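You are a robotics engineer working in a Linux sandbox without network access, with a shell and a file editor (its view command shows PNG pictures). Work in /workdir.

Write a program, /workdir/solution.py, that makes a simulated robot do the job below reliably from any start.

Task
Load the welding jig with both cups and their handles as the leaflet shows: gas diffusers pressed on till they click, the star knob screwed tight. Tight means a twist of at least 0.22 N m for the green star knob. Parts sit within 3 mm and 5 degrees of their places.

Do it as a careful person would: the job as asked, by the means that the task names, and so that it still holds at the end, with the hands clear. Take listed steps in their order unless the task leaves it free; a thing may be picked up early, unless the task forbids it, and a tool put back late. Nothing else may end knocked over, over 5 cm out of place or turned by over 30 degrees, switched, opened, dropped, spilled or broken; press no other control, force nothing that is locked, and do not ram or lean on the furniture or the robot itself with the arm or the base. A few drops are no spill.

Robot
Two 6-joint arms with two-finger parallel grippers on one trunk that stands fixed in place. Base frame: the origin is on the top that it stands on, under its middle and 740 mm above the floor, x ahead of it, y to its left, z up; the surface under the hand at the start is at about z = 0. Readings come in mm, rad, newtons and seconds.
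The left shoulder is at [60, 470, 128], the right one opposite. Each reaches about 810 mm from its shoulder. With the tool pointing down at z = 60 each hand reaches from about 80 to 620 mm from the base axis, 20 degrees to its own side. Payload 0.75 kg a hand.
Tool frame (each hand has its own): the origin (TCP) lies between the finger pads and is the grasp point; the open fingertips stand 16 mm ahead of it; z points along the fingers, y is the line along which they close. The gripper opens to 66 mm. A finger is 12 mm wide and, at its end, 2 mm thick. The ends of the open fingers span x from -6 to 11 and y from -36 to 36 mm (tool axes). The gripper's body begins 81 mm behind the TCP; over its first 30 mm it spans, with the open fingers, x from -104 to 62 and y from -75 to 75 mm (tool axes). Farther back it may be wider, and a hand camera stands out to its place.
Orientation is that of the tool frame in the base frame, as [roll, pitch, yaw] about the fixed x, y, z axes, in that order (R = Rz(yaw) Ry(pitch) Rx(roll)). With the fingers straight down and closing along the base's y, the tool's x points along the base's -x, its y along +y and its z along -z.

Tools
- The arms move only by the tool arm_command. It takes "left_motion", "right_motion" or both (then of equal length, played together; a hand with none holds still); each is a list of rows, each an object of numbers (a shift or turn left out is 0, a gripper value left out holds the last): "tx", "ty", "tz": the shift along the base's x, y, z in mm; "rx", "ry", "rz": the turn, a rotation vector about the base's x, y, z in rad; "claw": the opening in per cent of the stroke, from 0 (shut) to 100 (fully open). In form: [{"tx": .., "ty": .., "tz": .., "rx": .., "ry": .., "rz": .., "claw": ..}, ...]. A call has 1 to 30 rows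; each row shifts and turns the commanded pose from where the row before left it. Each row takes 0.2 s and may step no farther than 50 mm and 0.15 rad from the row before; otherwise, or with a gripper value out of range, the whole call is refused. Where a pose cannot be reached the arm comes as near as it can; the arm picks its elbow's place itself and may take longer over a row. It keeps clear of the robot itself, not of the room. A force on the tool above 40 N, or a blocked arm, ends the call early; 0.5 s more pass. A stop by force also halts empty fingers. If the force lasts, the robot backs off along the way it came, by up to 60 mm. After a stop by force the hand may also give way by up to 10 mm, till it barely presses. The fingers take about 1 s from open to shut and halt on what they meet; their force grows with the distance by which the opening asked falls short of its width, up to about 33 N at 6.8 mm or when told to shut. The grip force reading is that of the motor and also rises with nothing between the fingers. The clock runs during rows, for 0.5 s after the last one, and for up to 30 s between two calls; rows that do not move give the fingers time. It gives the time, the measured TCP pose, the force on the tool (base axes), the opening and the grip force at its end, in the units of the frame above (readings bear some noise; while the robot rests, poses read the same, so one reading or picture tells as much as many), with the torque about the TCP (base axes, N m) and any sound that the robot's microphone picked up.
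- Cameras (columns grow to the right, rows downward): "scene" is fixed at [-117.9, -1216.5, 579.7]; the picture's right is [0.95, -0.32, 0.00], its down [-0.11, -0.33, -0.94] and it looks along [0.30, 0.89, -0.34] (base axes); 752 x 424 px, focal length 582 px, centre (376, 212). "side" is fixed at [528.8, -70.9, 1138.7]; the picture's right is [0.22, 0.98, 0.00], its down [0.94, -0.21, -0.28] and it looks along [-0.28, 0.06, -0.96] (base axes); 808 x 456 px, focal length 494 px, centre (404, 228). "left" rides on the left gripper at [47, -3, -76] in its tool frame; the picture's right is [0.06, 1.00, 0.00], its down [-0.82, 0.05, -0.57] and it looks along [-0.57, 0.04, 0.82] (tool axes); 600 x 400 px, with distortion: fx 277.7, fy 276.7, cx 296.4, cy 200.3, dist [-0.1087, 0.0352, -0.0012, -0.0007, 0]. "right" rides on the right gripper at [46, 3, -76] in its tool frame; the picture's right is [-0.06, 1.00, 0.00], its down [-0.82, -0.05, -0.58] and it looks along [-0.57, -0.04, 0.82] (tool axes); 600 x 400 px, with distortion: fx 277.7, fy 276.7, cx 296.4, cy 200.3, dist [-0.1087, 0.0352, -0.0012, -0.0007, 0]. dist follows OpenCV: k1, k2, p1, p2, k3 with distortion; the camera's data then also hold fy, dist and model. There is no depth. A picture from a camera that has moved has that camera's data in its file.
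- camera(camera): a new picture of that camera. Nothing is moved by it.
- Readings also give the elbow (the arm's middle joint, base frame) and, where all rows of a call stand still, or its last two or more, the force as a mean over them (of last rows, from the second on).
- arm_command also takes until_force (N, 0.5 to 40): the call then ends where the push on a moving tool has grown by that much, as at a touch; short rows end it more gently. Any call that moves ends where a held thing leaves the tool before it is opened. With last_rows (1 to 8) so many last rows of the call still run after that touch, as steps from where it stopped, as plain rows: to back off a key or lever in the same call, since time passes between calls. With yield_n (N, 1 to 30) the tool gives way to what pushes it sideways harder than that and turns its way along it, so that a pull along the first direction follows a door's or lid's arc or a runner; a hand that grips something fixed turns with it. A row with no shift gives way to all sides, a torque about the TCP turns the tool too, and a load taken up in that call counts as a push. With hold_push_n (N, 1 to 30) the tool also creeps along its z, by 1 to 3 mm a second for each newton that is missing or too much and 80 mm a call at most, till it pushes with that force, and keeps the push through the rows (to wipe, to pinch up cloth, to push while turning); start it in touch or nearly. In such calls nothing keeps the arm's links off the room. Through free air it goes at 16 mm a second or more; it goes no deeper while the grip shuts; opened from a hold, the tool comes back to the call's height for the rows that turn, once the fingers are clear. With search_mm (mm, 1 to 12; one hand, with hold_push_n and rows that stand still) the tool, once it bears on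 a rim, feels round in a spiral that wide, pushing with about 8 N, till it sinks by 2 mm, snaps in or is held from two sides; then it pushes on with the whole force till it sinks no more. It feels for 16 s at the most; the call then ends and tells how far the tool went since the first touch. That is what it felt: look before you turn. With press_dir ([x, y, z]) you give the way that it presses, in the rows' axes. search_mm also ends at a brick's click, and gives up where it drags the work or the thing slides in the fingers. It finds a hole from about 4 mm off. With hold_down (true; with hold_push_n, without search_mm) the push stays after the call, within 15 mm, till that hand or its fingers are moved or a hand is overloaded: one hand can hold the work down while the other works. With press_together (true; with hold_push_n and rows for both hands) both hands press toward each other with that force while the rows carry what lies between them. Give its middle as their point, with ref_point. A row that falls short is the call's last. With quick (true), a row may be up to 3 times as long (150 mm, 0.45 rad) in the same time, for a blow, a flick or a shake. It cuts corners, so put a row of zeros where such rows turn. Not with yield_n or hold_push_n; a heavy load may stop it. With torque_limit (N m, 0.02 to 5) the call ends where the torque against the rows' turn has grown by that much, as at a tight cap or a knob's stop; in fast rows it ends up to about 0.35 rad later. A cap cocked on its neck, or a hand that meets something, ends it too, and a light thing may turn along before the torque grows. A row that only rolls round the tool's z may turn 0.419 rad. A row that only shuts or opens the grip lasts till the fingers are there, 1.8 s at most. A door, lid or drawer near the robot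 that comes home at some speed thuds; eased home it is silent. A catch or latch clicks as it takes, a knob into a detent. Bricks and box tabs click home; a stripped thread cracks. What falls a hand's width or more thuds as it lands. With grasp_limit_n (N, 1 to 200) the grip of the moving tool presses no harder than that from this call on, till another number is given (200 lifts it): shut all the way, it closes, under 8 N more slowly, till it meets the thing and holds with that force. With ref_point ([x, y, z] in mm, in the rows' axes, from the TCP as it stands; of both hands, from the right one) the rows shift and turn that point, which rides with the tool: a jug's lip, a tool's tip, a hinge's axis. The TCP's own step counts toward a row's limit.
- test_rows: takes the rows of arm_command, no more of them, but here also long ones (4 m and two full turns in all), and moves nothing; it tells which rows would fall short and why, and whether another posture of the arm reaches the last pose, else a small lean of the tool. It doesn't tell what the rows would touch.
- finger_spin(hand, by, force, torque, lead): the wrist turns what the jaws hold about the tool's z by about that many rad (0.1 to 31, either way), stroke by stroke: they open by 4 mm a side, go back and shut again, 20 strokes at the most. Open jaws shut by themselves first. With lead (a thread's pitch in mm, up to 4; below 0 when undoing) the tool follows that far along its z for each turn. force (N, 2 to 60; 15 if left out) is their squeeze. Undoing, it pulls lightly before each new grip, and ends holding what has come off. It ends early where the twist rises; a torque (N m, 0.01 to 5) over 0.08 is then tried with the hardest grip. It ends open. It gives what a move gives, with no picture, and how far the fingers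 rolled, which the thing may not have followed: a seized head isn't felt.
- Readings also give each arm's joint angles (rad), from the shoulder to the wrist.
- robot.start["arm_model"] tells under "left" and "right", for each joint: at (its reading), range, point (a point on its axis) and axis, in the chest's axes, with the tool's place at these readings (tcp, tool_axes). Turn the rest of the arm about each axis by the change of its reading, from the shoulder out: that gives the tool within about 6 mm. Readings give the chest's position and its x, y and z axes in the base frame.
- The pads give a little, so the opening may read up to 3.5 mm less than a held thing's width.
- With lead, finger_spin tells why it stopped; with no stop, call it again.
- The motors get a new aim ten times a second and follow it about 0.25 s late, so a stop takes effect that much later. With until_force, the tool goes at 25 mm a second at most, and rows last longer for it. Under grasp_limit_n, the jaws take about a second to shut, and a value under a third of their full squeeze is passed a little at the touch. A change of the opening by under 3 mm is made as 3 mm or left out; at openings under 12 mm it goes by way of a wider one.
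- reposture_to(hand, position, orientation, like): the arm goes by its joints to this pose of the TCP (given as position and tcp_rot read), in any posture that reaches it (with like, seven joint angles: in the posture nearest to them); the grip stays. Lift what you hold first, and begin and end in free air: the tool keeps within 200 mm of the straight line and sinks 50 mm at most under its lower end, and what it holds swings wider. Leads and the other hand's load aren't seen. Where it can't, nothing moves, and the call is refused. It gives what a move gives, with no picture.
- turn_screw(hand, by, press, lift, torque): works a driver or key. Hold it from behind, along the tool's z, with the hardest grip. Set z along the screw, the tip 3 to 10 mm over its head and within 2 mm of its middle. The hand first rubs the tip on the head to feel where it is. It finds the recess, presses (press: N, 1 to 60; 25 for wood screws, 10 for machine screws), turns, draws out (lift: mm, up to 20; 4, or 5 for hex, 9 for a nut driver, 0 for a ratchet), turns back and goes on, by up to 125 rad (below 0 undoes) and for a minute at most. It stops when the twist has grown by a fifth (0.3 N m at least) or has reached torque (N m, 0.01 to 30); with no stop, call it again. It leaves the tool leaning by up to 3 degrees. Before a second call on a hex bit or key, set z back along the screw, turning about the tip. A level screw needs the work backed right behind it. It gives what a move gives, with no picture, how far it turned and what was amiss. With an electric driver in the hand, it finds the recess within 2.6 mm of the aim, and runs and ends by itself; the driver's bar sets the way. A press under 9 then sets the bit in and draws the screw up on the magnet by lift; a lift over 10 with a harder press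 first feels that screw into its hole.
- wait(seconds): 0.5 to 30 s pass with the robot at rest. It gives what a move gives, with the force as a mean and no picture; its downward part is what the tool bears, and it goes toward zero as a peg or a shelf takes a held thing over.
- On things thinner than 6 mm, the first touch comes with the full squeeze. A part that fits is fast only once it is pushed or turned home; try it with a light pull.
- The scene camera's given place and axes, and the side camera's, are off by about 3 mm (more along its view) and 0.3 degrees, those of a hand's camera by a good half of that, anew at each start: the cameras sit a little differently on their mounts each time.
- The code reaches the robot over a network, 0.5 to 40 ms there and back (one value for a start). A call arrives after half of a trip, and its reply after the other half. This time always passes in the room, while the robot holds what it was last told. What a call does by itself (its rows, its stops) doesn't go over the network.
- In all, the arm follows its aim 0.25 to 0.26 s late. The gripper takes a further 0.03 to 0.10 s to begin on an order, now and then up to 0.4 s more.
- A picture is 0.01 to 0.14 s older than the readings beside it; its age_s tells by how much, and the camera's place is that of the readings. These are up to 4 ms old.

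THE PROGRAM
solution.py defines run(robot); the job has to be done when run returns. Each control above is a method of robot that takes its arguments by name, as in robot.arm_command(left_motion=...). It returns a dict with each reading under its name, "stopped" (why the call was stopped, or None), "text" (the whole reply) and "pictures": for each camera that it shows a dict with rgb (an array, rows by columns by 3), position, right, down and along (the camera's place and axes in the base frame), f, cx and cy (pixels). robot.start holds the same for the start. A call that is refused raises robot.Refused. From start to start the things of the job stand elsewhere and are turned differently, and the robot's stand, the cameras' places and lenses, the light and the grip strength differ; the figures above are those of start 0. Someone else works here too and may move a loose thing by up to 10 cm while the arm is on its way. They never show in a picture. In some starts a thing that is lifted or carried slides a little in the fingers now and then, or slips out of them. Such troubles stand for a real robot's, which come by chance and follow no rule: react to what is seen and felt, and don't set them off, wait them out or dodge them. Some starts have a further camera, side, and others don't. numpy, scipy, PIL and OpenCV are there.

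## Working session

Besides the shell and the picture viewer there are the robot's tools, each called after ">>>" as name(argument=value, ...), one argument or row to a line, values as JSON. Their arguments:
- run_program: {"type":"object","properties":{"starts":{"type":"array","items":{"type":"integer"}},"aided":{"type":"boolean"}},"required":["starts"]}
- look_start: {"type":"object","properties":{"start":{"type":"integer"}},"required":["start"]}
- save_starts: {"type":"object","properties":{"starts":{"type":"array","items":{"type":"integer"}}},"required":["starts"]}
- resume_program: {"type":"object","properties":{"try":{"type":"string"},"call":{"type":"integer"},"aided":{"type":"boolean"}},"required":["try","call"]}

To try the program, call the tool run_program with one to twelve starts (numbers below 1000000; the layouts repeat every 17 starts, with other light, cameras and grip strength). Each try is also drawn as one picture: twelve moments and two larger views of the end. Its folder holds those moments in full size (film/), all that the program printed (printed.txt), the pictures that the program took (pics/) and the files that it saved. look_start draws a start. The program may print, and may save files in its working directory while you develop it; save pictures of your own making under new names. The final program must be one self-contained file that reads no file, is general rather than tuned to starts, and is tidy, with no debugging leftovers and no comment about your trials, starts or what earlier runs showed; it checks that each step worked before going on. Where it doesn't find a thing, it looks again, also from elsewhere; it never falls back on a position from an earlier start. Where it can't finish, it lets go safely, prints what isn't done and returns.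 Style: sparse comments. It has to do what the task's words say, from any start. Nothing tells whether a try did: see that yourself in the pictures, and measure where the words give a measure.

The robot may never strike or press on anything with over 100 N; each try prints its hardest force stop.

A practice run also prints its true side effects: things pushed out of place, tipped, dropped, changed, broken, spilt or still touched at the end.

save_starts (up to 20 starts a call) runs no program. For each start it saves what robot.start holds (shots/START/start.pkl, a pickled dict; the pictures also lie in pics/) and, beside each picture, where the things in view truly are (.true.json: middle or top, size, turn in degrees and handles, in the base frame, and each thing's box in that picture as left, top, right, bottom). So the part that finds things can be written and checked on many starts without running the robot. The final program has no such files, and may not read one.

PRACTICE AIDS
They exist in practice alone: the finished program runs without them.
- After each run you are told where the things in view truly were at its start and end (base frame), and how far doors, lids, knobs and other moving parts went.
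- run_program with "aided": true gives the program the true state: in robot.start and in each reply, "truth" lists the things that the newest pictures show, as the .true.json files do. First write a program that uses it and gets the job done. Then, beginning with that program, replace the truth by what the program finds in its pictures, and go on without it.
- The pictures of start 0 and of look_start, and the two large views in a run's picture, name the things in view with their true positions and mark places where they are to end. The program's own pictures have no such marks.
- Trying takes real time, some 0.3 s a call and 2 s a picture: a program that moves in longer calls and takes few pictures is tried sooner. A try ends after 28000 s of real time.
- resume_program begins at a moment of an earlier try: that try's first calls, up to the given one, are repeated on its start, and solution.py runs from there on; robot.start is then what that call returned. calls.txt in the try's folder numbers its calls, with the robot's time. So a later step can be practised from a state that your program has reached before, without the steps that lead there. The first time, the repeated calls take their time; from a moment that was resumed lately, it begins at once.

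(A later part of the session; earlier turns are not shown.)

>>> run_program(
  starts=[41,47,51,43],
  aided=true,
)

```text
start 41: the program crashed; ended at 540 s after 428 calls; force stops 0; side effects: none; picture: runs/029_start41/film.png
truly, at the start (base frame, mm): copper nest middle [285.0, 424.0, 9.0], turned 45.0 degrees; blue handle block middle [366.0, 147.0, 23.0], turned -55.0 degrees; small steel cup middle [358.0, 292.0, 31.0], turned -64.0 degrees; small cup handle middle [481.0, 157.0, 6.0], turned 82.0 degrees; red pressure disc middle [560.0, 240.0, 16.0], turned -5.0 degrees; copper nest middle [321.0, -286.0, 9.0], turned -161.0 degrees; blue handle block middle [572.0, -389.0, 23.0], turned 161.0 degrees; small steel cup middle [197.0, -447.0, 31.0], turned 96.0 degrees; small cup handle middle [423.0, -316.0, 6.0], turned -92.0 degrees; red pressure disc middle [170.0, -308.0, 16.0], turned 11.0 degrees; grey clamp bar middle [480.0, -21.0, 6.0], turned -81.0 degrees; brass collar middle [293.0, 231.0, 6.0], turned -27.0 degrees; gas diffuser middle [115.0, 2.0, 27.0], turned -15.0 degrees; gas diffuser middle [131.0, -192.0, 27.0], turned -82.0 degrees; green star knob middle [558.0, -445.0, 12.0], turned -2.0 degrees; leaflet middle [649.0, -47.0, 133.0], turned -85.0 degrees
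truly, at the end (base frame, mm): copper nest middle [310.0, 10.0, 25.0], turned 104.0 degrees; blue handle block middle [310.0, 55.0, 39.0], turned 90.0 degrees; small steel cup middle [310.0, 9.0, 57.0], turned -154.0 degrees; small cup handle middle [481.0, 157.0, 6.0], turned 82.0 degrees; red pressure disc middle [560.0, 240.0, 16.0], turned -5.0 degrees; copper nest middle [310.0, -110.0, 25.0], turned 102.0 degrees; blue handle block middle [310.0, -156.0, 39.0], turned -90.0 degrees; small steel cup middle [311.0, -109.0, 57.0], turned 171.0 degrees; small cup handle middle [310.0, 48.0, 60.0], turned 90.0 degrees; red pressure disc middle [170.0, -308.0, 16.0], turned 11.0 degrees; grey clamp bar middle [480.0, -21.0, 6.0], turned -81.0 degrees; brass collar middle [293.0, 231.0, 6.0], turned -27.0 degrees; gas diffuser middle [353.0, 50.0, 48.0], turned 60.0 degrees; gas diffuser middle [353.0, -150.0, 48.0], turned -171.0 degrees; green star knob middle [558.0, -445.0, 12.0], turned -2.0 degrees
the copper nest does not lie where it did
Not seated: 2 x cup handle, 2 x red pressure disc, 1 x grey clamp bar, 1 x brass collar, 1 x green star knob
The star knob is not tight.
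Traceback (most recent call last):
  File "solution.py", line 1919, in run
    try: _run(LOG)
         ~~~~^^^^^
  File "solution.py", line 1884, in run
    job.work()
    ~~~~~~~~^^
  File "solution.py", line 1864, in work
    self.load(kind)
    ~~~~~~~~~^^^^^^
  File "solution.py", line 1847, in load
    self.attempt(self.tamp, move)
    ~~~~~~~~~~~~^^^^^^^^^^^^^^^^^
  File "solution.py", line 1413, in attempt
    step(*arguments)
    ~~~~^^^^^^^^^^^^
  File "solution.py", line 1749, in tamp
    self.inspect(self.look_from(shift(z=30) @ T @ shift(z=-30), STROKE), move.part, move.seat)
                 ~~~~~~~~~~~~~~^^^^^^^^^^^^^^^^^^^^^^^^^^^^^^^^^^^^^^^^
TypeError: Job.look_from() takes 2 positional arguments but 3 were given

start 47: the program crashed; ended at 528 s after 410 calls; force stops 0; side effects: none; picture: runs/029_start47/film.png
truly, at the start (base frame, mm): copper nest middle [367.0, 250.0, 9.0], turned -49.0 degrees; blue handle block middle [520.0, 169.0, 23.0], turned 179.0 degrees; small steel cup middle [321.0, 93.0, 31.0], turned -24.0 degrees; small cup handle middle [330.0, 173.0, 6.0], turned 72.0 degrees; red pressure disc middle [202.0, 133.0, 16.0], turned -75.0 degrees; copper nest middle [423.0, -198.0, 9.0], turned -75.0 degrees; blue handle block middle [225.0, -524.0, 23.0], turned 86.0 degrees; small steel cup middle [427.0, -326.0, 31.0], turned 175.0 degrees; small cup handle middle [405.0, -411.0, 6.0], turned -91.0 degrees; red pressure disc middle [390.0, -517.0, 16.0], turned -14.0 degrees; grey clamp bar middle [489.0, 48.0, 6.0], turned -91.0 degrees; brass collar middle [436.0, 36.0, 6.0], turned 40.0 degrees; gas diffuser middle [116.0, 257.0, 27.0], turned 80.0 degrees; gas diffuser middle [209.0, -609.0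, 27.0], turned -45.0 degrees; green star knob middle [508.0, -410.0, 12.0], turned 51.0 degrees; leaflet middle [650.0, -245.0, 133.0], turned -90.0 degrees
truly, at the end (base frame, mm): copper nest middle [310.0, -90.0, 25.0], turned 72.0 degrees; blue handle block middle [310.0, -44.0, 39.0], turned 90.0 degrees; small steel cup middle [311.0, -209.0, 57.0], turned 9.0 degrees; small cup handle middle [309.0, -51.0, 60.0], turned 90.0 degrees; red pressure disc middle [202.0, 133.0, 16.0], turned -75.0 degrees; copper nest middle [310.0, -210.0, 25.0], turned -149.0 degrees; blue handle block middle [310.0, -256.0, 39.0], turned -90.0 degrees; small steel cup middle [310.0, -90.0, 57.0], turned 74.0 degrees; small cup handle middle [405.0, -411.0, 6.0], turned -91.0 degrees; red pressure disc middle [390.0, -517.0, 16.0], turned -14.0 degrees; grey clamp bar middle [489.0, 48.0, 6.0], turned -91.0 degrees; brass collar middle [436.0, 36.0, 6.0], turned 40.0 degrees; gas diffuser middle [353.0, -50.0, 48.0], turned -130.0 degrees; gas diffuser middle [353.0, -250.0, 48.0], turned -15.0 degrees; green star knob middle [508.0, -410.0, 12.0], turned 51.0 degrees
Not seated: 2 x cup handle, 2 x red pressure disc, 1 x grey clamp bar, 1 x brass collar, 1 x green star knob
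The star knob is not tight.
Traceback (most recent call last):
  File "solution.py", line 1919, in run
    try: _run(LOG)
         ~~~~^^^^^
  File "solution.py", line 1884, in run
    job.work()
    ~~~~~~~~^^
  File "solution.py", line 1864, in work
    self.load(kind)
    ~~~~~~~~~^^^^^^
  File "solution.py", line 1847, in load
    self.attempt(self.tamp, move)
    ~~~~~~~~~~~~^^^^^^^^^^^^^^^^^
  File "solution.py", line 1413, in attempt
    step(*arguments)
    ~~~~^^^^^^^^^^^^
  File "solution.py", line 1749, in tamp
    self.inspect(self.look_from(shift(z=30) @ T @ shift(z=-30), STROKE), move.part, move.seat)
                 ~~~~~~~~~~~~~~^^^^^^^^^^^^^^^^^^^^^^^^^^^^^^^^^^^^^^^^
TypeError: Job.look_from() takes 2 positional arguments but 3 were given

start 51: the program crashed; ended at 506 s after 346 calls; force stops 0; side effects: none; picture: runs/029_start51/film.png
truly, at the start (base frame, mm): copper nest middle [162.0, 162.0, 9.0], turned 32.0 degrees; blue handle block middle [462.0, 143.0, 23.0], turned 159.0 degrees; small steel cup middle [285.0, 236.0, 31.0], turned 16.0 degrees; small cup handle middle [392.0, 301.0, 6.0], turned 47.0 degrees; red pressure disc middle [478.0, 313.0, 16.0], turned -73.0 degrees; copper nest middle [361.0, -269.0, 9.0], turned 174.0 degrees; blue handle block middle [357.0, -357.0, 23.0], turned -50.0 degrees; small steel cup middle [288.0, -368.0, 31.0], turned 104.0 degrees; small cup handle middle [462.0, -286.0, 6.0], turned -111.0 degrees; red pressure disc middle [497.0, -354.0, 16.0], turned 99.0 degrees; grey clamp bar middle [447.0, 11.0, 6.0], turned -135.0 degrees; brass collar middle [265.0, 147.0, 6.0], turned -109.0 degrees; gas diffuser middle [215.0, 385.0, 27.0], turned -49.0 degrees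; gas diffuser middle [169.0, -290.0, 27.0], turned -10.0 degrees; green star knob middle [439.0, -176.0, 12.0], turned 177.0 degrees; leaflet middle [653.0, -69.0, 133.0], turned -88.0 degrees
truly, at the end (base frame, mm): copper nest middle [310.0, 10.0, 25.0], turned 136.0 degrees; blue handle block middle [310.0, 56.0, 39.0], turned 89.0 degrees; small steel cup middle [310.0, 10.0, 57.0], turned -29.0 degrees; small cup handle middle [392.0, 301.0, 6.0], turned 47.0 degrees; red pressure disc middle [478.0, 313.0, 16.0], turned -73.0 degrees; copper nest middle [310.0, -110.0, 25.0], turned 99.0 degrees; blue handle block middle [310.0, -155.0, 39.0], turned -90.0 degrees; small steel cup middle [311.0, -110.0, 57.0], turned 164.0 degrees; small cup handle middle [310.0, 48.0, 60.0], turned 89.0 degrees; red pressure disc middle [497.0, -354.0, 16.0], turned 99.0 degrees; grey clamp bar middle [447.0, 11.0, 6.0], turned -135.0 degrees; brass collar middle [265.0, 147.0, 6.0], turned -109.0 degrees; gas diffuser middle [353.0, 50.0, 48.0], turned -19.0 degrees; gas diffuser middle [353.0, -150.0, 48.0], turned -86.0 degrees; green star knob middle [439.0, -176.0, 12.0], turned 177.0 degrees
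Not seated: 2 x cup handle, 2 x red pressure disc, 1 x grey clamp bar, 1 x brass collar, 1 x green star knob
The star knob is not tight.
Traceback (most recent call last):
  File "solution.py", line 1919, in run
    try: _run(LOG)
         ~~~~^^^^^
  File "solution.py", line 1884, in run
    job.work()
    ~~~~~~~~^^
  File "solution.py", line 1864, in work
    self.load(kind)
    ~~~~~~~~~^^^^^^
  File "solution.py", line 1847, in load
    self.attempt(self.tamp, move)
    ~~~~~~~~~~~~^^^^^^^^^^^^^^^^^
  File "solution.py", line 1413, in attempt
    step(*arguments)
    ~~~~^^^^^^^^^^^^
  File "solution.py", line 1749, in tamp
    self.inspect(self.look_from(shift(z=30) @ T @ shift(z=-30), STROKE), move.part, move.seat)
                 ~~~~~~~~~~~~~~^^^^^^^^^^^^^^^^^^^^^^^^^^^^^^^^^^^^^^^^
TypeError: Job.look_from() takes 2 positional arguments but 3 were given

start 43: the program crashed; ended at 567 s after 355 calls; force stops 0; side effects: none; picture: runs/029_start43/film.png
truly, at the start (base frame, mm): copper nest middle [383.0, 147.0, 9.0], turned -51.0 degrees; blue handle block middle [501.0, 64.0, 23.0], turned -153.0 degrees; small steel cup middle [552.0, 236.0, 31.0], turned -158.0 degrees; small cup handle middle [306.0, 257.0, 6.0], turned 90.0 degrees; red pressure disc middle [495.0, 353.0, 16.0], turned -107.0 degrees; copper nest middle [546.0, -316.0, 9.0], turned -23.0 degrees; blue handle block middle [186.0, -261.0, 23.0], turned 114.0 degrees; small steel cup middle [342.0, -552.0, 31.0], turned 167.0 degrees; small cup handle middle [349.0, -316.0, 6.0], turned -110.0 degrees; red pressure disc middle [258.0, -465.0, 16.0], turned -40.0 degrees; grey clamp bar middle [455.0, -78.0, 6.0], turned 101.0 degrees; brass collar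 middle [303.0, 308.0, 6.0], turned 36.0 degrees; gas diffuser middle [334.0, 434.0, 27.0], turned -72.0 degrees; gas diffuser middle [347.0, -263.0, 27.0], turned -105.0 degrees; green star knob middle [564.0, -407.0, 12.0], turned -45.0 degrees; leaflet middle [653.0, -33.0, 133.0], turned -93.0 degrees
truly, at the end (base frame, mm): copper nest middle [310.0, 10.0, 25.0], turned 57.0 degrees; blue handle block middle [310.0, 55.0, 39.0], turned 90.0 degrees; small steel cup middle [309.0, 11.0, 57.0], turned 127.0 degrees; small cup handle middle [306.0, 257.0, 6.0], turned 90.0 degrees; red pressure disc middle [495.0, 353.0, 16.0], turned -107.0 degrees; copper nest middle [310.0, -110.0, 25.0], turned -8.0 degrees; blue handle block middle [310.0, -156.0, 39.0], turned -90.0 degrees; small steel cup middle [310.0, -109.0, 57.0], turned -87.0 degrees; small cup handle middle [310.0, -148.0, 60.0], turned -93.0 degrees; red pressure disc middle [258.0, -465.0, 16.0], turned -40.0 degrees; grey clamp bar middle [455.0, -78.0, 6.0], turned 101.0 degrees; brass collar middle [303.0, 308.0, 6.0], turned 36.0 degrees; gas diffuser middle [353.0, 50.0, 48.0], turned -59.0 degrees; gas diffuser middle [353.0, -150.0, 48.0], turned -149.0 degrees; green star knob middle [564.0, -407.0, 12.0], turned -45.0 degrees
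the left arm stopped: stopped in row 4 (left hand): the held thing left the tool; the commanded pose is now the measured one
Not seated: 2 x cup handle, 2 x red pressure disc, 1 x grey clamp bar, 1 x brass collar, 1 x green star knob
The star knob is not tight.
Traceback (most recent call last):
  File "solution.py", line 1919, in run
    try: _run(LOG)
         ~~~~^^^^^
  File "solution.py", line 1884, in run
    job.work()
    ~~~~~~~~^^
  File "solution.py", line 1864, in work
    self.load(kind)
    ~~~~~~~~~^^^^^^
  File "solution.py", line 1847, in load
    self.attempt(self.tamp, move)
    ~~~~~~~~~~~~^^^^^^^^^^^^^^^^^
  File "solution.py", line 1413, in attempt
    step(*arguments)
    ~~~~^^^^^^^^^^^^
  File "solution.py", line 1749, in tamp
    self.inspect(self.look_from(shift(z=30) @ T @ shift(z=-30), STROKE), move.part, move.seat)
                 ~~~~~~~~~~~~~~^^^^^^^^^^^^^^^^^^^^^^^^^^^^^^^^^^^^^^^^
TypeError: Job.look_from() takes 2 positional arguments but 3 were given
```

```bash
cd /workdir && ls src dev && wc -l src/* && cat src/i_job.py
```

```text
dev:
ba0.py
ba1.py
ba2.py
ba3.py
ba4.py
ba5.py
ba6.py
ba7.py
ba8.py
base0.py
base1.py
blocktest.py
bt2.py
build.sh
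chro.py
cover.py
cover2.py
crop.py
ctest.py
ctest2.py
cupsee.py
cuptest.py
det.py
det2.py
drop.py
ed.py
falsecheck.py
fric.py
fric2.py
fric3.py
hcal.py
hlook.py
joints.py
kin.py
lib.py
logwrap.py
lying.py
notes.py
plantest.py
plantest2.py
plot.py
rimtest.py
sheet.py
show.py
stats.py
stops.py
surveytest.py
t1.py
t2.py
t3.py
t4.py
t5.py
t6.py
tamptest.py
tip.py
trace.py
truth.py

src:
a_geom.py
b_shapes.py
c_parts.py
d_vision.py
e_kin.py
f_arm.py
g_bench.py
h_plan.py
i_job.py
   93 src/a_geom.py
  131 src/b_shapes.py
  182 src/c_parts.py
  202 src/d_vision.py
   30 src/e_kin.py
  298 src/f_arm.py
  230 src/g_bench.py
  189 src/h_plan.py
  533 src/i_job.py
 1888 total
# ---------------------------------------------------------------- the job

# heading, radius and roll of the hand about the left shoulder
SURVEY = ((0.1, 175, 0.8), (0.1, 175, -0.8), (-0.8, 175, -0.8), (-0.8, 175, 0.8), (-0.7, 290, 0), (-1.2, 400, -0.8),
          (-1.2, 400, 0.8), (-0.6, 400, 0.8), (-0.6, 400, 0), (-0.6, 400, -0.8), (0, 380, -0.8), (0, 380, 0.8))
PARKED = 0.0, 210, 290
BENCH_END = 650.0


class Job:
    def __init__(self, robot):
        self.arms = [Arm(robot, name) for name in ("left", "right")]
        self.parts, self.scenery = [], []
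        self.held = None
        self.tight = False

    # ---- surroundings

    def things(self, without=None):
        """(shape, pose) of all that is known to stand on the bench."""
        trunk = np.mean([arm.base()[:2, 3] for arm in self.arms], axis=0)
        return [(PLATE, np.eye(4)), (PINS, np.eye(4)), (TRUNK, shift(*trunk)),
                *((ARM_FOOT, shift(*arm.foot[:2])) for arm in self.arms), *self.scenery,
                *((part.kind.shape, part.pose) for part in self.parts if part is not without)]

    def screens(self, view, without=None):
        return [(part.kind.shape, inv(view.pose) @ part.pose) for part in self.parts if part is not without]

    def missing(self, kind):
        return len(kind.seats) - sum(part.kind is kind for part in self.parts)

    def open_seats(self, kind):
        taken = [part.pose for part in self.parts if part.kind is kind and part.seated]
        return [seat for seat in kind.seats if all(norm(gap(seat, pose)[:2]) > 30 for pose in taken)]

    def nearest_arm(self, point):
        return min(self.arms, key=lambda arm: norm(arm.foot[:2] - point[:2]))

    # ---- moving about

    def travel(self, goal, opening=None):
        """Goes to the goal over the top of everything."""
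        arm, room, start = self.arm, Room(self.things(self.held)), self.arm.pose
        bodies = [(hand_shape(round(max(arm.opening, opening or 0))), np.eye(4))]
        bodies += [(self.held.kind.shape, self.held.in_hand)] if self.held else []
        hang = max(T[2, 3] - apply(T @ at, shape.corners)[:, 2].min() for shape, at in bodies for T in (start, goal))
        for height in np.arange(85, 330, 20) + hang:
            path = arm.arc(start, goal, height)
            crossing = [T for T in path if T[2, 3] > height - 1]
            if all(room.clearance(shape, T @ at) > 17 for T in crossing for shape, at in bodies):
                break
        arm.glide(path, opening=opening)

    def attempt(self, step, *arguments):
        """Takes a step that may fall short without harm."""
        try:
            step(*arguments)
        except Trouble as trouble:
            print(trouble)
            dbg('trouble', str(trouble))
            self.arm.anchor()

    def park(self):
        self.arm.trim = np.eye(4)
        for _ in range(2):
            if norm(gap(self.arm.pose, self.arm.from_polar(*PARKED))[:3]) > 30:
                self.attempt(self.travel, self.arm.from_polar(*PARKED))

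    def use(self, arm):
        """One arm works at a time; the other one stays parked."""
        if arm is not self.arm:
            self.park()
        self.arm = arm
        return arm

    # ---- looking

    def look(self):
        """A picture whose pose is made exact by the jig, where that shows."""
        arm = self.arm
        arm.trim = np.eye(4)
        view = arm.look()
        if self.held:
            self.held.pose = arm.pose @ self.held.in_hand
        fit = Fit(view, JIG, inv(view.pose), arm.jig_spread(), self.screens(view), tries=600)
        dbg('jig', arm.name, fit.support, fit.length, to_twist(inv(arm.pose) @ inv(fit.pose) @ inv(arm.mount())))
        if fit.support > 0.75 and fit.length > 150:
            arm.learn(arm.q, fit)
            view.pose = inv(fit.pose)
            arm.trim = inv(arm.model(arm.q)) @ view.pose @ inv(arm.mount())
        dbg('view', view.pose, arm.gain, arm.level, arm.mount(), arm.opening, arm.base())
        return view

    def look_from(self, goal):
        self.attempt(self.travel, goal, STROKE)
        return self.look()

    def calibrate(self):
        """Finds the jig and looks at it in several postures, so that the arm learns its errors."""
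        arm = self.arm
        for x, y, z in (255, 250, 280), (290, 170, 310), (220, 110, 310), (260, 310, 310):
            self.face_jig(x, y, z)
            view = arm.look()
            balance(arm, view)
            view.pose = inv(arm.base()) @ view.pose
            arm.rough_base = inv(spot_plate(view))
            view = self.look()
            if arm.sightings:
                break
        else:
            raise Trouble("the jig is not to be seen")
        view.screens = []
        fingers = Fit(view, finger_shape(arm.opening, "any"), inv(arm.mount()), [1.5, 1.5, 2, 0.002, 0.002, 0.002])
        if fingers.support > 0.6:
            arm.learn(None, fingers)
        heading, radius = arm.polar(shift(0, arm.side * 110) @ DOWN)[:2]
        for z, inward, roll in (200, 0, 0), (200, 0, 1.3), (190, 0, -1.3), (150, -0.5, 0):
            goal = arm.within_reach([heading, radius + 80 * inward, z, 0, inward, roll * arm.side])
            arm.glide(arm.arc(arm.pose, goal, 200))
            self.look()
        arm.glide(arm.arc(arm.pose, arm.from_polar(*PARKED), 200))

    def face_jig(self, x, y, z):
        arm = self.arm
        goal = arm.base() @ shift(x, arm.side * y, z) @ turn(z=-arm.side * np.pi / 2) @ DOWN
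        if norm(gap(arm.pose, goal)[:3]) > 15:
            arm.glide(arm.arc(arm.pose, goal, 0))

    def survey(self, askew=0.0):
        views = []
        for arm in map(self.use, self.arms):
            self.park()
            for heading, radius, roll in SURVEY:
                goal = arm.within_reach([heading * arm.side, radius, 285, 0, 0, (roll + askew) * arm.side])
                views.append(self.look_from(goal))
                dbg('survey')
        return views

    def is_loose_part(self, finders, part):
        """Tells a part from the things already known and from finished mugs, which it notes as obstacles."""
        centre = part.kind.centre(part.pose)[None]
        known = any(shape.distance(apply(inv(T), centre))[0] < 2 for shape, T in self.things() if shape is not PINS)
        if known or abs(apply(inv(self.arm.base()), centre)[0, 1]) > BENCH_END:
            return False
        mug = part.kind is CUP and CUP.tilt(part.pose) < 0.3 and has_handle(finders, part.pose)
        self.scenery += [(MUG, part.pose)] if mug else []
        return not mug

    def take_stock(self, views):
        finders = [Finder(view, self.things()) for view in views]
        for kind in filter(self.missing, LEAFLET_ORDER):
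            for part in gather(finders, kind, kind.stands):
                dbg('seen', kind.name, part.quality, part.pose)
                if part.quality > 0.6 and self.is_loose_part(finders, part) and self.missing(kind):
                    self.parts.append(part)

    def look_round(self, point, roll):
        arm, room = self.use(self.nearest_arm(point)), Room(self.things())
        heading, radius = arm.polar(shift(*point[:2]) @ DOWN)[:2]
        for z in range(230, 331, 25):
            goal = arm.within_reach([heading, np.clip(radius - 30, 200, 430), z, 0, 0, roll])
            if room.clearance(hand_shape(STROKE), goal) > 17:
                break
        return self.look_from(goal)

    def search(self, kind, point):
        """Looks for a lost part, first round the point and then all over the bench."""
        def promise(part):
            return part.quality - 0.3 * ramp(norm(kind.centre(part.pose)[:2] - point[:2]), 150, 300)

        finders, refuted = [], []
        for askew in None, 0, 0.8, -1.2:
            views = [self.look_round(point, roll) for roll in (-1.6, 0, 1.6)] if askew is None else self.survey(askew)
            finders += [Finder(view, self.things()) for view in views]
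            for part in sorted(gather(finders, kind, kind.stands + kind.falls), key=promise, reverse=True):
                dbg('seen', kind.name, part.quality, part.pose, float(kind.tilt(part.pose)))
                place = kind.centre(part.pose)[:2]
                fresh = promise(part) > 0.3 and all(norm(place - spot) > 30 for spot in refuted)
                if fresh and self.is_loose_part(finders, part):
                    part = part if kind.tilt(part.pose) < 0.3 and part.quality > 0.8 else self.examine(part)
                    if part:
                        return self.parts.append(part)
                    refuted.append(place)
        raise Trouble(f"a {kind.name} is nowhere to be seen")

    def close_views(self, centre, first=0.0):
        """Yields pictures of a place from four sides, as far as the arm gets there."""
        arm, room = self.use(self.nearest_arm(centre)), Room(self.things())
        for side in first + np.arange(4) * np.pi / 2:
            for back, lean in itertools.product((140, 170, 200), (0.35, 0, -0.3)):
                T = (shift(*centre) @ turn(z=side) @ shift(back, 0, back) @ turn(y=lean) @ turn(z=np.pi) @ DOWN
                     @ shift(*-arm.mount()[:3, 3]))
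                if T[2, 3] > 85 and arm.ease(T) > 0 and room.hand_room(T, STROKE) > 15 and arm.allows(T, STROKE):
                    yield self.look_from(T)
                    break

    def examine(self, part):
        """Finds out how a part lies; gives None if it is no such part."""
        views = self.close_views(part.kind.centre(part.pose), np.arctan2(part.pose[1, 2], part.pose[0, 2]))
        finders = [Finder(view, self.things()) for view in views]
        part = likeliest(finders, part) if finders else part
        sure = part.quality > (0.75 if part.kind.mirrors(part.pose) else 0.45)
        return part if sure and self.is_loose_part(finders, part) else None

    def refit(self, view, part, pose, spread):
        fit = Fit(view, part.kind.shape, inv(view.pose) @ pose, spread, self.screens(view, part))
        dbg('fit', part.kind.name, fit.support, fit.length, fit.pose, gap(pose, view.pose @ fit.pose), fit.score)
        return fit

    def locate(self, part):
        """Measures a loose part's pose anew from where the hand is."""
        view, kind, planned = self.look(), part.kind, part.pose
        finder, tipped = Finder(view, self.things(part)), kind.tilt(planned) > 0.03
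        if kind.mirrors(planned):
            found = finder.sharpen(kind, planned)
            pose, support = found.pose, np.sqrt(found.quality)
        else:
            spread = [3, 3, 2.5, 0.04, 0.04, 0.1] if tipped else [3, 3, 2.5, 0.004, 0.004, 0.1 * bool(kind.period) + 1e-4]
            fit = max((self.refit(view, part, guess, level_spread(kind, guess, spread))
                       for guess in (planned, finder.overlap(kind, planned, 12)[1])), key=lambda fit: fit.score)
            pose, support = view.pose @ fit.pose, fit.support
        dbg('hover', kind.name, support, finder.overlap(kind, pose, 0)[0], finder.merit(Part(kind, pose, 0.0)), gap(planned, pose))
        if support < 0.45:
            raise Trouble(f"the {kind.name} does not lie where it did")
        if kind is BLOCK and not tipped:
            turned = finder.identify(kind, pose).pose
            pose = turned if norm(gap(pose, turned)[3:]) > 0.5 else pose
        part.pose = pose
        if norm(gap(planned, pose)[:3]) > 18 or norm(gap(planned, pose)[3:]) > 0.3:
            raise Shifted(f"the {kind.name} lies otherwise than it seemed")

    def look_in_hand(self):
        """Measures how the part sits in the fingers; tells whether it was found there."""
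        arm, part, view, best = self.arm, self.held, self.look(), None
        firm, loose = [1, 0.4, 1, 0.02, 0.04, 0.03], [3, 0.4, 3, 0.02, 0.16, 0.03]
        for slide, spread in [(0, firm)] + [(slide, loose) for slide in range(0, 31, 5)]:
            pose = shift(z=-slide) @ arm.pose @ part.in_hand
            fit = self.refit(view, part, pose, respread(inv(pose) @ arm.pose @ shift(*PAD), spread))
            merit = fit.support + 0.15 * (spread is firm)
            if best is None or merit > best[0]:
                best = merit, fit
            if best[0] > 0.9:
                break
        fit = best[1]
        dbg('inhand', part.kind.name, fit.support, gap(part.in_hand, arm.mount() @ fit.pose), arm.opening)
        if fit.support > 0.35:
            part.pose, part.in_hand = view.pose @ fit.pose, arm.mount() @ fit.pose
        return fit.support > 0.35

    def check_hold(self, move, slack):
        part = move.part
        if not move.grasp.fits(self.arm.opening):
            raise Trouble(f"the {part.kind.name} has slipped out of the fingers")
        if not move.grasp.blind and not part.kind.mirrors(part.pose):
            found = self.look_in_hand()
            slip = to_twist(shift(*-PAD) @ part.in_hand @ move.grasp.pose @ shift(*PAD))
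            if not found or norm(slip[:3]) > slack or norm(slip[3:]) > 0.2:
                raise Trouble(f"the {part.kind.name} has slid in the fingers")

    def inspect(self, view, part, seat):
        """Tells whether the part shows at its seat, and notes how well it sits there."""
        kind, proud = part.kind, KNOB.rest * (part.kind is KNOB)
        guess = shift(z=proud / 2) @ seat
        fit = self.refit(view, part, guess, level_spread(kind, guess, [1.5, 1.5, 3, 0.04, 0.04, 0.04 + proud / 30]))
        if fit.support < 0.7:
            loose = self.refit(view, part, shift(z=4) @ guess, level_spread(kind, guess, [3, 3, 5, 0.15, 0.15, 0.1]))
            fit = loose if loose.support > fit.support + 0.15 else fit
        dbg('share', kind.name, fit.support, float(fit.share_of(kind.tone)), fit.length)
        if fit.support < 0.45 or fit.support * fit.share_of(kind.tone) < 0.27 or fit.length < 70:
            return False
        pose = view.pose @ fit.pose
        off, turned = kind.centre(pose) - kind.centre(seat), gap(seat, pose)[3:]
        dbg('check', kind.name, fit.support, np.r_[off, turned])
        straight = norm(turned[:2]) < 0.075 and (abs(turned[2]) < 0.075 or kind.period < 1)
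        part.seated = straight and norm(off[:2]) < 2.5 and off[2] < proud + 2.8 and (kind is not DIFFUSER or part.snapped)
        part.pose = seat if part.seated and kind is not KNOB else pose
        return True

    # ---- taking a part and putting it down

    def pick(self, move):
        arm, part, grasp = self.use(move.arm), move.part, move.grasp
        part.pose, arm.sounds = move.source, ""
        self.travel(part.pose @ grasp.pose @ shift(z=-HOVER), grasp.opening)
        self.locate(part)
        T = part.pose @ grasp.pose
        near = (apply(part.pose, part.kind.shape.corners)[:, 2].max() + 14 - apply(T, TIP)[2]) / -T[2, 2]
        if near < HOVER - 15:
            arm.line(T @ shift(z=-near), step=15)
            self.locate(part)
            T = part.pose @ grasp.pose
        arm.line(shift(z=1.5) @ T, step=12)
        arm.settle(T, PAD, 1.2)
        arm.grip(0)
        dbg('grip', part.kind.name, arm.opening, gap(arm.pose, T))
        if not grasp.fits(arm.opening):
            raise Trouble(f"the {part.kind.name} is not between the fingers")
        part.in_hand = inv(arm.pose) @ part.pose
        part.in_hand[1, 3] -= apply(part.in_hand @ grasp.pose, PAD)[1]
        self.held, part.origin = part, part.pose
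        arm.line(shift(z=25) @ arm.pose, step=12)
        self.check_hold(move, 7)

    def set_down(self, pose):
        arm, part = self.arm, self.held
        way = gap(arm.pose @ part.in_hand, pose)
        if norm(way[:2]) > 15 or norm(way[3:]) > 0.3:
            self.travel(shift(z=35) @ pose @ inv(part.in_hand))
            if not part.kind.mirrors(pose):
                self.look_in_hand()
            arm.line(shift(z=12) @ pose @ inv(part.in_hand), step=8)
        arm.line(shift(z=-1.5) @ pose @ inv(part.in_hand), step=4, free=False)
        part.pose = pose

    def let_go(self, move):
        arm, self.held = self.arm, None
        arm.grip(move.grasp.opening)
        if move.part.kind is HANDLE and move.part.pose[2, 3] > 45:
            arm.line(shift(*(-18 * arm.pose[:2, 2])) @ arm.pose, step=4)
        arm.withdraw(HOVER - 5)

    # ---- seating it

    def insert(self, move):
        arm, part, kind = self.arm, move.part, move.part.kind

        def tool(height):
            return shift(z=height) @ move.seat @ inv(part.in_hand)

        def height():
            return gap(move.seat, arm.pose @ part.in_hand)[2]

        def sink(aim, enough):
            arm.line(tool(aim), step=4, free=False)
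            for radius in 0.8, 1.5, 2.2:
                dbg('sink', aim, gap(move.seat, arm.pose @ part.in_hand))
                if height() < enough:
                    break
                arm.glide([shift(*xyz) @ tool(aim) for xyz in circle(radius, 0, count=8)] + [tool(aim)], free=False)
            return height() < enough

        aside = shift(*move.seat[:3, 0] * kind.detour[0])
        self.travel(aside @ tool(max(kind.touch + 15, kind.detour[1] + 10)))
        self.check_hold(move, 30)
        arm.line(aside @ tool(kind.touch + 5), step=8)
        for _ in range(3):
            self.check_hold(move, 30)
            arm.settle(tool(kind.touch + 3), part.in_hand[:3, 3], 0.7)
            dbg('over', gap(move.seat, arm.pose @ part.in_hand))
            if sink(kind.touch - 5.5, kind.touch - 3):
                sink(kind.rest - 1.5, kind.rest + 2.5)
                self.look_in_hand()
                dbg('down', gap(move.seat, arm.pose @ part.in_hand))
                if height() < kind.touch - 3:
                    return
            arm.line(shift(z=kind.touch + 6 - height()) @ arm.pose, step=4)
        raise Trouble(f"the {kind.name} does not go onto its seat")

    def press_home(self, move):
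        """Grips the diffuser above its shoulder and pushes, ever harder, until it snaps."""
        arm = self.arm
        T = shift(z=SHOULDER - apply(move.grasp.pose, TIP)[2]) @ move.seat @ move.grasp.pose
        arm.grip(move.grasp.width + 6)
        self.held = None
        arm.line(shift(z=3) @ T, step=8)
        arm.settle(shift(z=2) @ T, PAD, 1.0)
        arm.grip(0)
        for push in range(8, 33, 4):
            if arm.clicked:
                break
            arm.load = -push
            arm.glide([shift(z=gap(T, arm.pose)[2]) @ T], free=False)
            dbg('press', push, gap(T, arm.pose), arm.reply[arm.name + '_ft_force'], arm.opening, arm.sounds)
        arm.load = 0
        arm.follow([arm.q], free=False)

    def jammed(self, move):
        part = move.part
        unseated = part.kind is HANDLE and part in self.parts and not part.seated and move.seat is not None
        return unseated and norm(gap(part.pose, move.seat)[:3]) < 7

    def tamp(self, move):
        """Rights a handle that has jammed in its slot, by a light push of the shut fingertips on its upper leg."""
        arm, T = self.use(move.arm), move.seat @ move.grasp.pose
        corners = apply(T, finger_shape(0).corners)
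        lowest = corners[corners[:, 2] < corners[:, 2].min() + 1].mean(0)
        T = shift(*(HANDLE.centre(move.seat) + HANDLE_SPAN / 2 * UP - lowest)) @ T
        self.travel(shift(z=30) @ T, 0)
        arm.line(shift(z=10) @ T, step=8)
        arm.settle(shift(z=8) @ T, TIP, 1.0)
        arm.line(shift(z=-1.5) @ T, step=3, free=False)
        arm.line(shift(z=30) @ T, step=8)
        self.inspect(self.look_from(shift(z=30) @ T @ shift(z=-30), STROKE), move.part, move.seat)

    def tighten(self, knob):
        """Screws the knob down stroke by stroke until it resists with the twist TIGHT."""
        arm, seat = self.use(self.nearest_arm(np.zeros(2))), KNOB.seats[0]
        grips = [seat @ turn(z=yaw_of(knob.pose)) @ spin @ shift(z=26) @ DOWN for spin in KNOB.spins]
        T = min(grips, key=lambda T: arm.joints_for(T)[5] if arm.ease(shift(z=40) @ T) > 0 else np.inf)
        arm.grip(56)
        self.travel(shift(z=40) @ T)
        stroke, lead = (2.9 - arm.q[5]) // KNOB.period * KNOB.period, THREAD_PITCH / (2 * np.pi)
        arm.line(shift(z=gap(seat, knob.pose)[2]) @ T, step=10)
        for _ in range(14):
            arm.settle(shift(z=max(gap(seat, knob.pose)[2], 0)) @ T, np.zeros(3), 1.0)
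            start = arm.q[5]
            arm.grip(0)
            whole = arm.roll(stroke, stroke * lead, torque_limit=0.2)
            dbg('stroke', whole, arm.q[5], arm.twist, arm.opening, gap(seat, knob.pose)[2])
            while (not whole or arm.twist > 0.2) and arm.twist < TIGHT and arm.q[5] < 2.85 and arm.opening > 35:
                arm.roll(0.1)
                dbg('twist', arm.q[5], arm.twist, arm.opening)
            resists, turned = arm.twist >= TIGHT, arm.q[5] - start
            knob.pose = knob.pose @ shift(z=-turned * lead) @ turn(z=-turned)
            arm.grip(56)
            if resists or abs(turned - stroke) > 0.15:
                break
            arm.roll(-turned)
        arm.line(shift(z=45) @ arm.pose, step=10)
        seen = self.inspect(self.look(), knob, seat @ turn(z=yaw_of(knob.pose)))
        self.tight = resists and seen and gap(seat, knob.pose)[2] < 2.5

    # ---- the whole of it

    def carry_out(self, move):
        part = move.part
        dbg('move', part.kind.name, move.arm.name, move.cost, move.seat is not None, move.grasp.pose, move.source, move.target)
        self.pick(move)
        if move.seat is None:
            self.set_down(move.target)
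            return self.let_go(move)
        self.insert(move)
        if part.kind is DIFFUSER:
            self.press_home(move)
        self.let_go(move)
        part.snapped = self.arm.clicked
        if not self.inspect(self.look(), part, move.seat):
            raise Trouble(f"the {part.kind.name} is not at its seat")

    def recover(self, move, known):
        """Puts the part back if it is still held, frees the hand, and finds out where the part is."""
        arm, part = self.arm, move.part
        arm.load, part.snapped = 0, arm.clicked
        for _ in range(3):
            if self.held and move.grasp.fits(arm.opening) and not known and not part.snapped:
                with contextlib.suppress(Trouble):
                    self.set_down(part.origin)
                    known = move.grasp.fits(arm.opening)
        point = apply(arm.pose, PAD)
        with contextlib.suppress(Trouble):
            self.let_go(move)
        arm.anchor()
        if not known and move.seat is not None and norm(point[:2] - move.seat[:2, 3]) < 30:
            views = itertools.chain([self.look()], self.close_views(part.kind.centre(move.seat)))
            known = any(self.inspect(view, part, move.seat) for view in views)
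        if not known:
            self.parts.remove(part)
            self.search(part.kind, point)

    def next_move(self, kind):
        def planner(part):
            return Planner(self.arms, Room(self.things(part)), part, self.open_seats(part.kind))

        loose = [part for part in self.parts if not part.seated]
        planners = [planner(part) for part in loose if part.kind is kind]
        plans = [list(map(Planner.direct, planners, order)) for order in itertools.permutations(range(len(planners)))]
        move = cheapest(min(plans, key=lambda plan: sum(min(move.cost, 7) for move in plan)))
        if move.cost > 6:
            move = cheapest([move, *(planner.relay(move.cost) for planner in planners)])
        for wanted in (planner.part for planner in planners):
            for distance, k in sorted((norm(gap(part.pose, wanted.pose)[:2]), k) for k, part in enumerate(loose)):
                if move.cost == np.inf and distance < ELBOW_ROOM - 10 and (distance or kind.tilt(wanted.pose) > 0.3):
                    move = planner(loose[k]).shunt(wanted.pose[:2, 3])
        if move.cost == np.inf:
            raise Trouble(f"found no way to take the {kind.name} to its seat")
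        return move

    def load(self, kind):
        for _ in range(9 * len(kind.seats)):
            while self.missing(kind):
                self.search(kind, np.zeros(2))
            move = self.next_move(kind)
            try:
                self.carry_out(move)
            except Trouble as trouble:
                print(trouble)
                dbg('trouble', str(trouble))
                self.recover(move, isinstance(trouble, Shifted))
            for _ in range(3):
                if self.jammed(move):
                    self.attempt(self.tamp, move)
            if not self.open_seats(kind):
                return
        raise Trouble(f"the {kind.name} would not be seated")

    def work(self):
        for self.arm in self.arms:
            self.arm.anchor()
            self.face_jig(255, 250, 280)
        for self.arm in self.arms:
            self.calibrate()
        views = self.survey()
        self.scenery.append((LEAFLET, spot_leaflet(views)))
        self.take_stock(views)
        if any(map(self.missing, LEAFLET_ORDER)):
            self.take_stock(views + self.survey(0.8))
        for kind in LEAFLET_ORDER:
            self.load(kind)
        for _ in range(5):
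            if not self.tight:
                self.attempt(self.tighten, next(part for part in self.parts if part.kind is KNOB))

    def finish(self):
        self.arm.load = 0
        if self.held:
            self.attempt(self.set_down, self.held.origin)
        self.held = None
        self.attempt(self.arm.grip, self.arm.opening + 10)
        self.park()
        unseated = [f"{len(self.open_seats(kind))} x {kind.name}" for kind in LEAFLET_ORDER if self.open_seats(kind)]
        print("Not seated: " + ", ".join(unseated) if unseated else "All parts are seated.")
        print("The star knob is tight." if self.tight else "The star knob is not tight.")


def run(robot):
    job = Job(robot)
    try:
        job.work()
    except Trouble as trouble:
        print("Stopped:", trouble)
    finally:
        job.finish()
```

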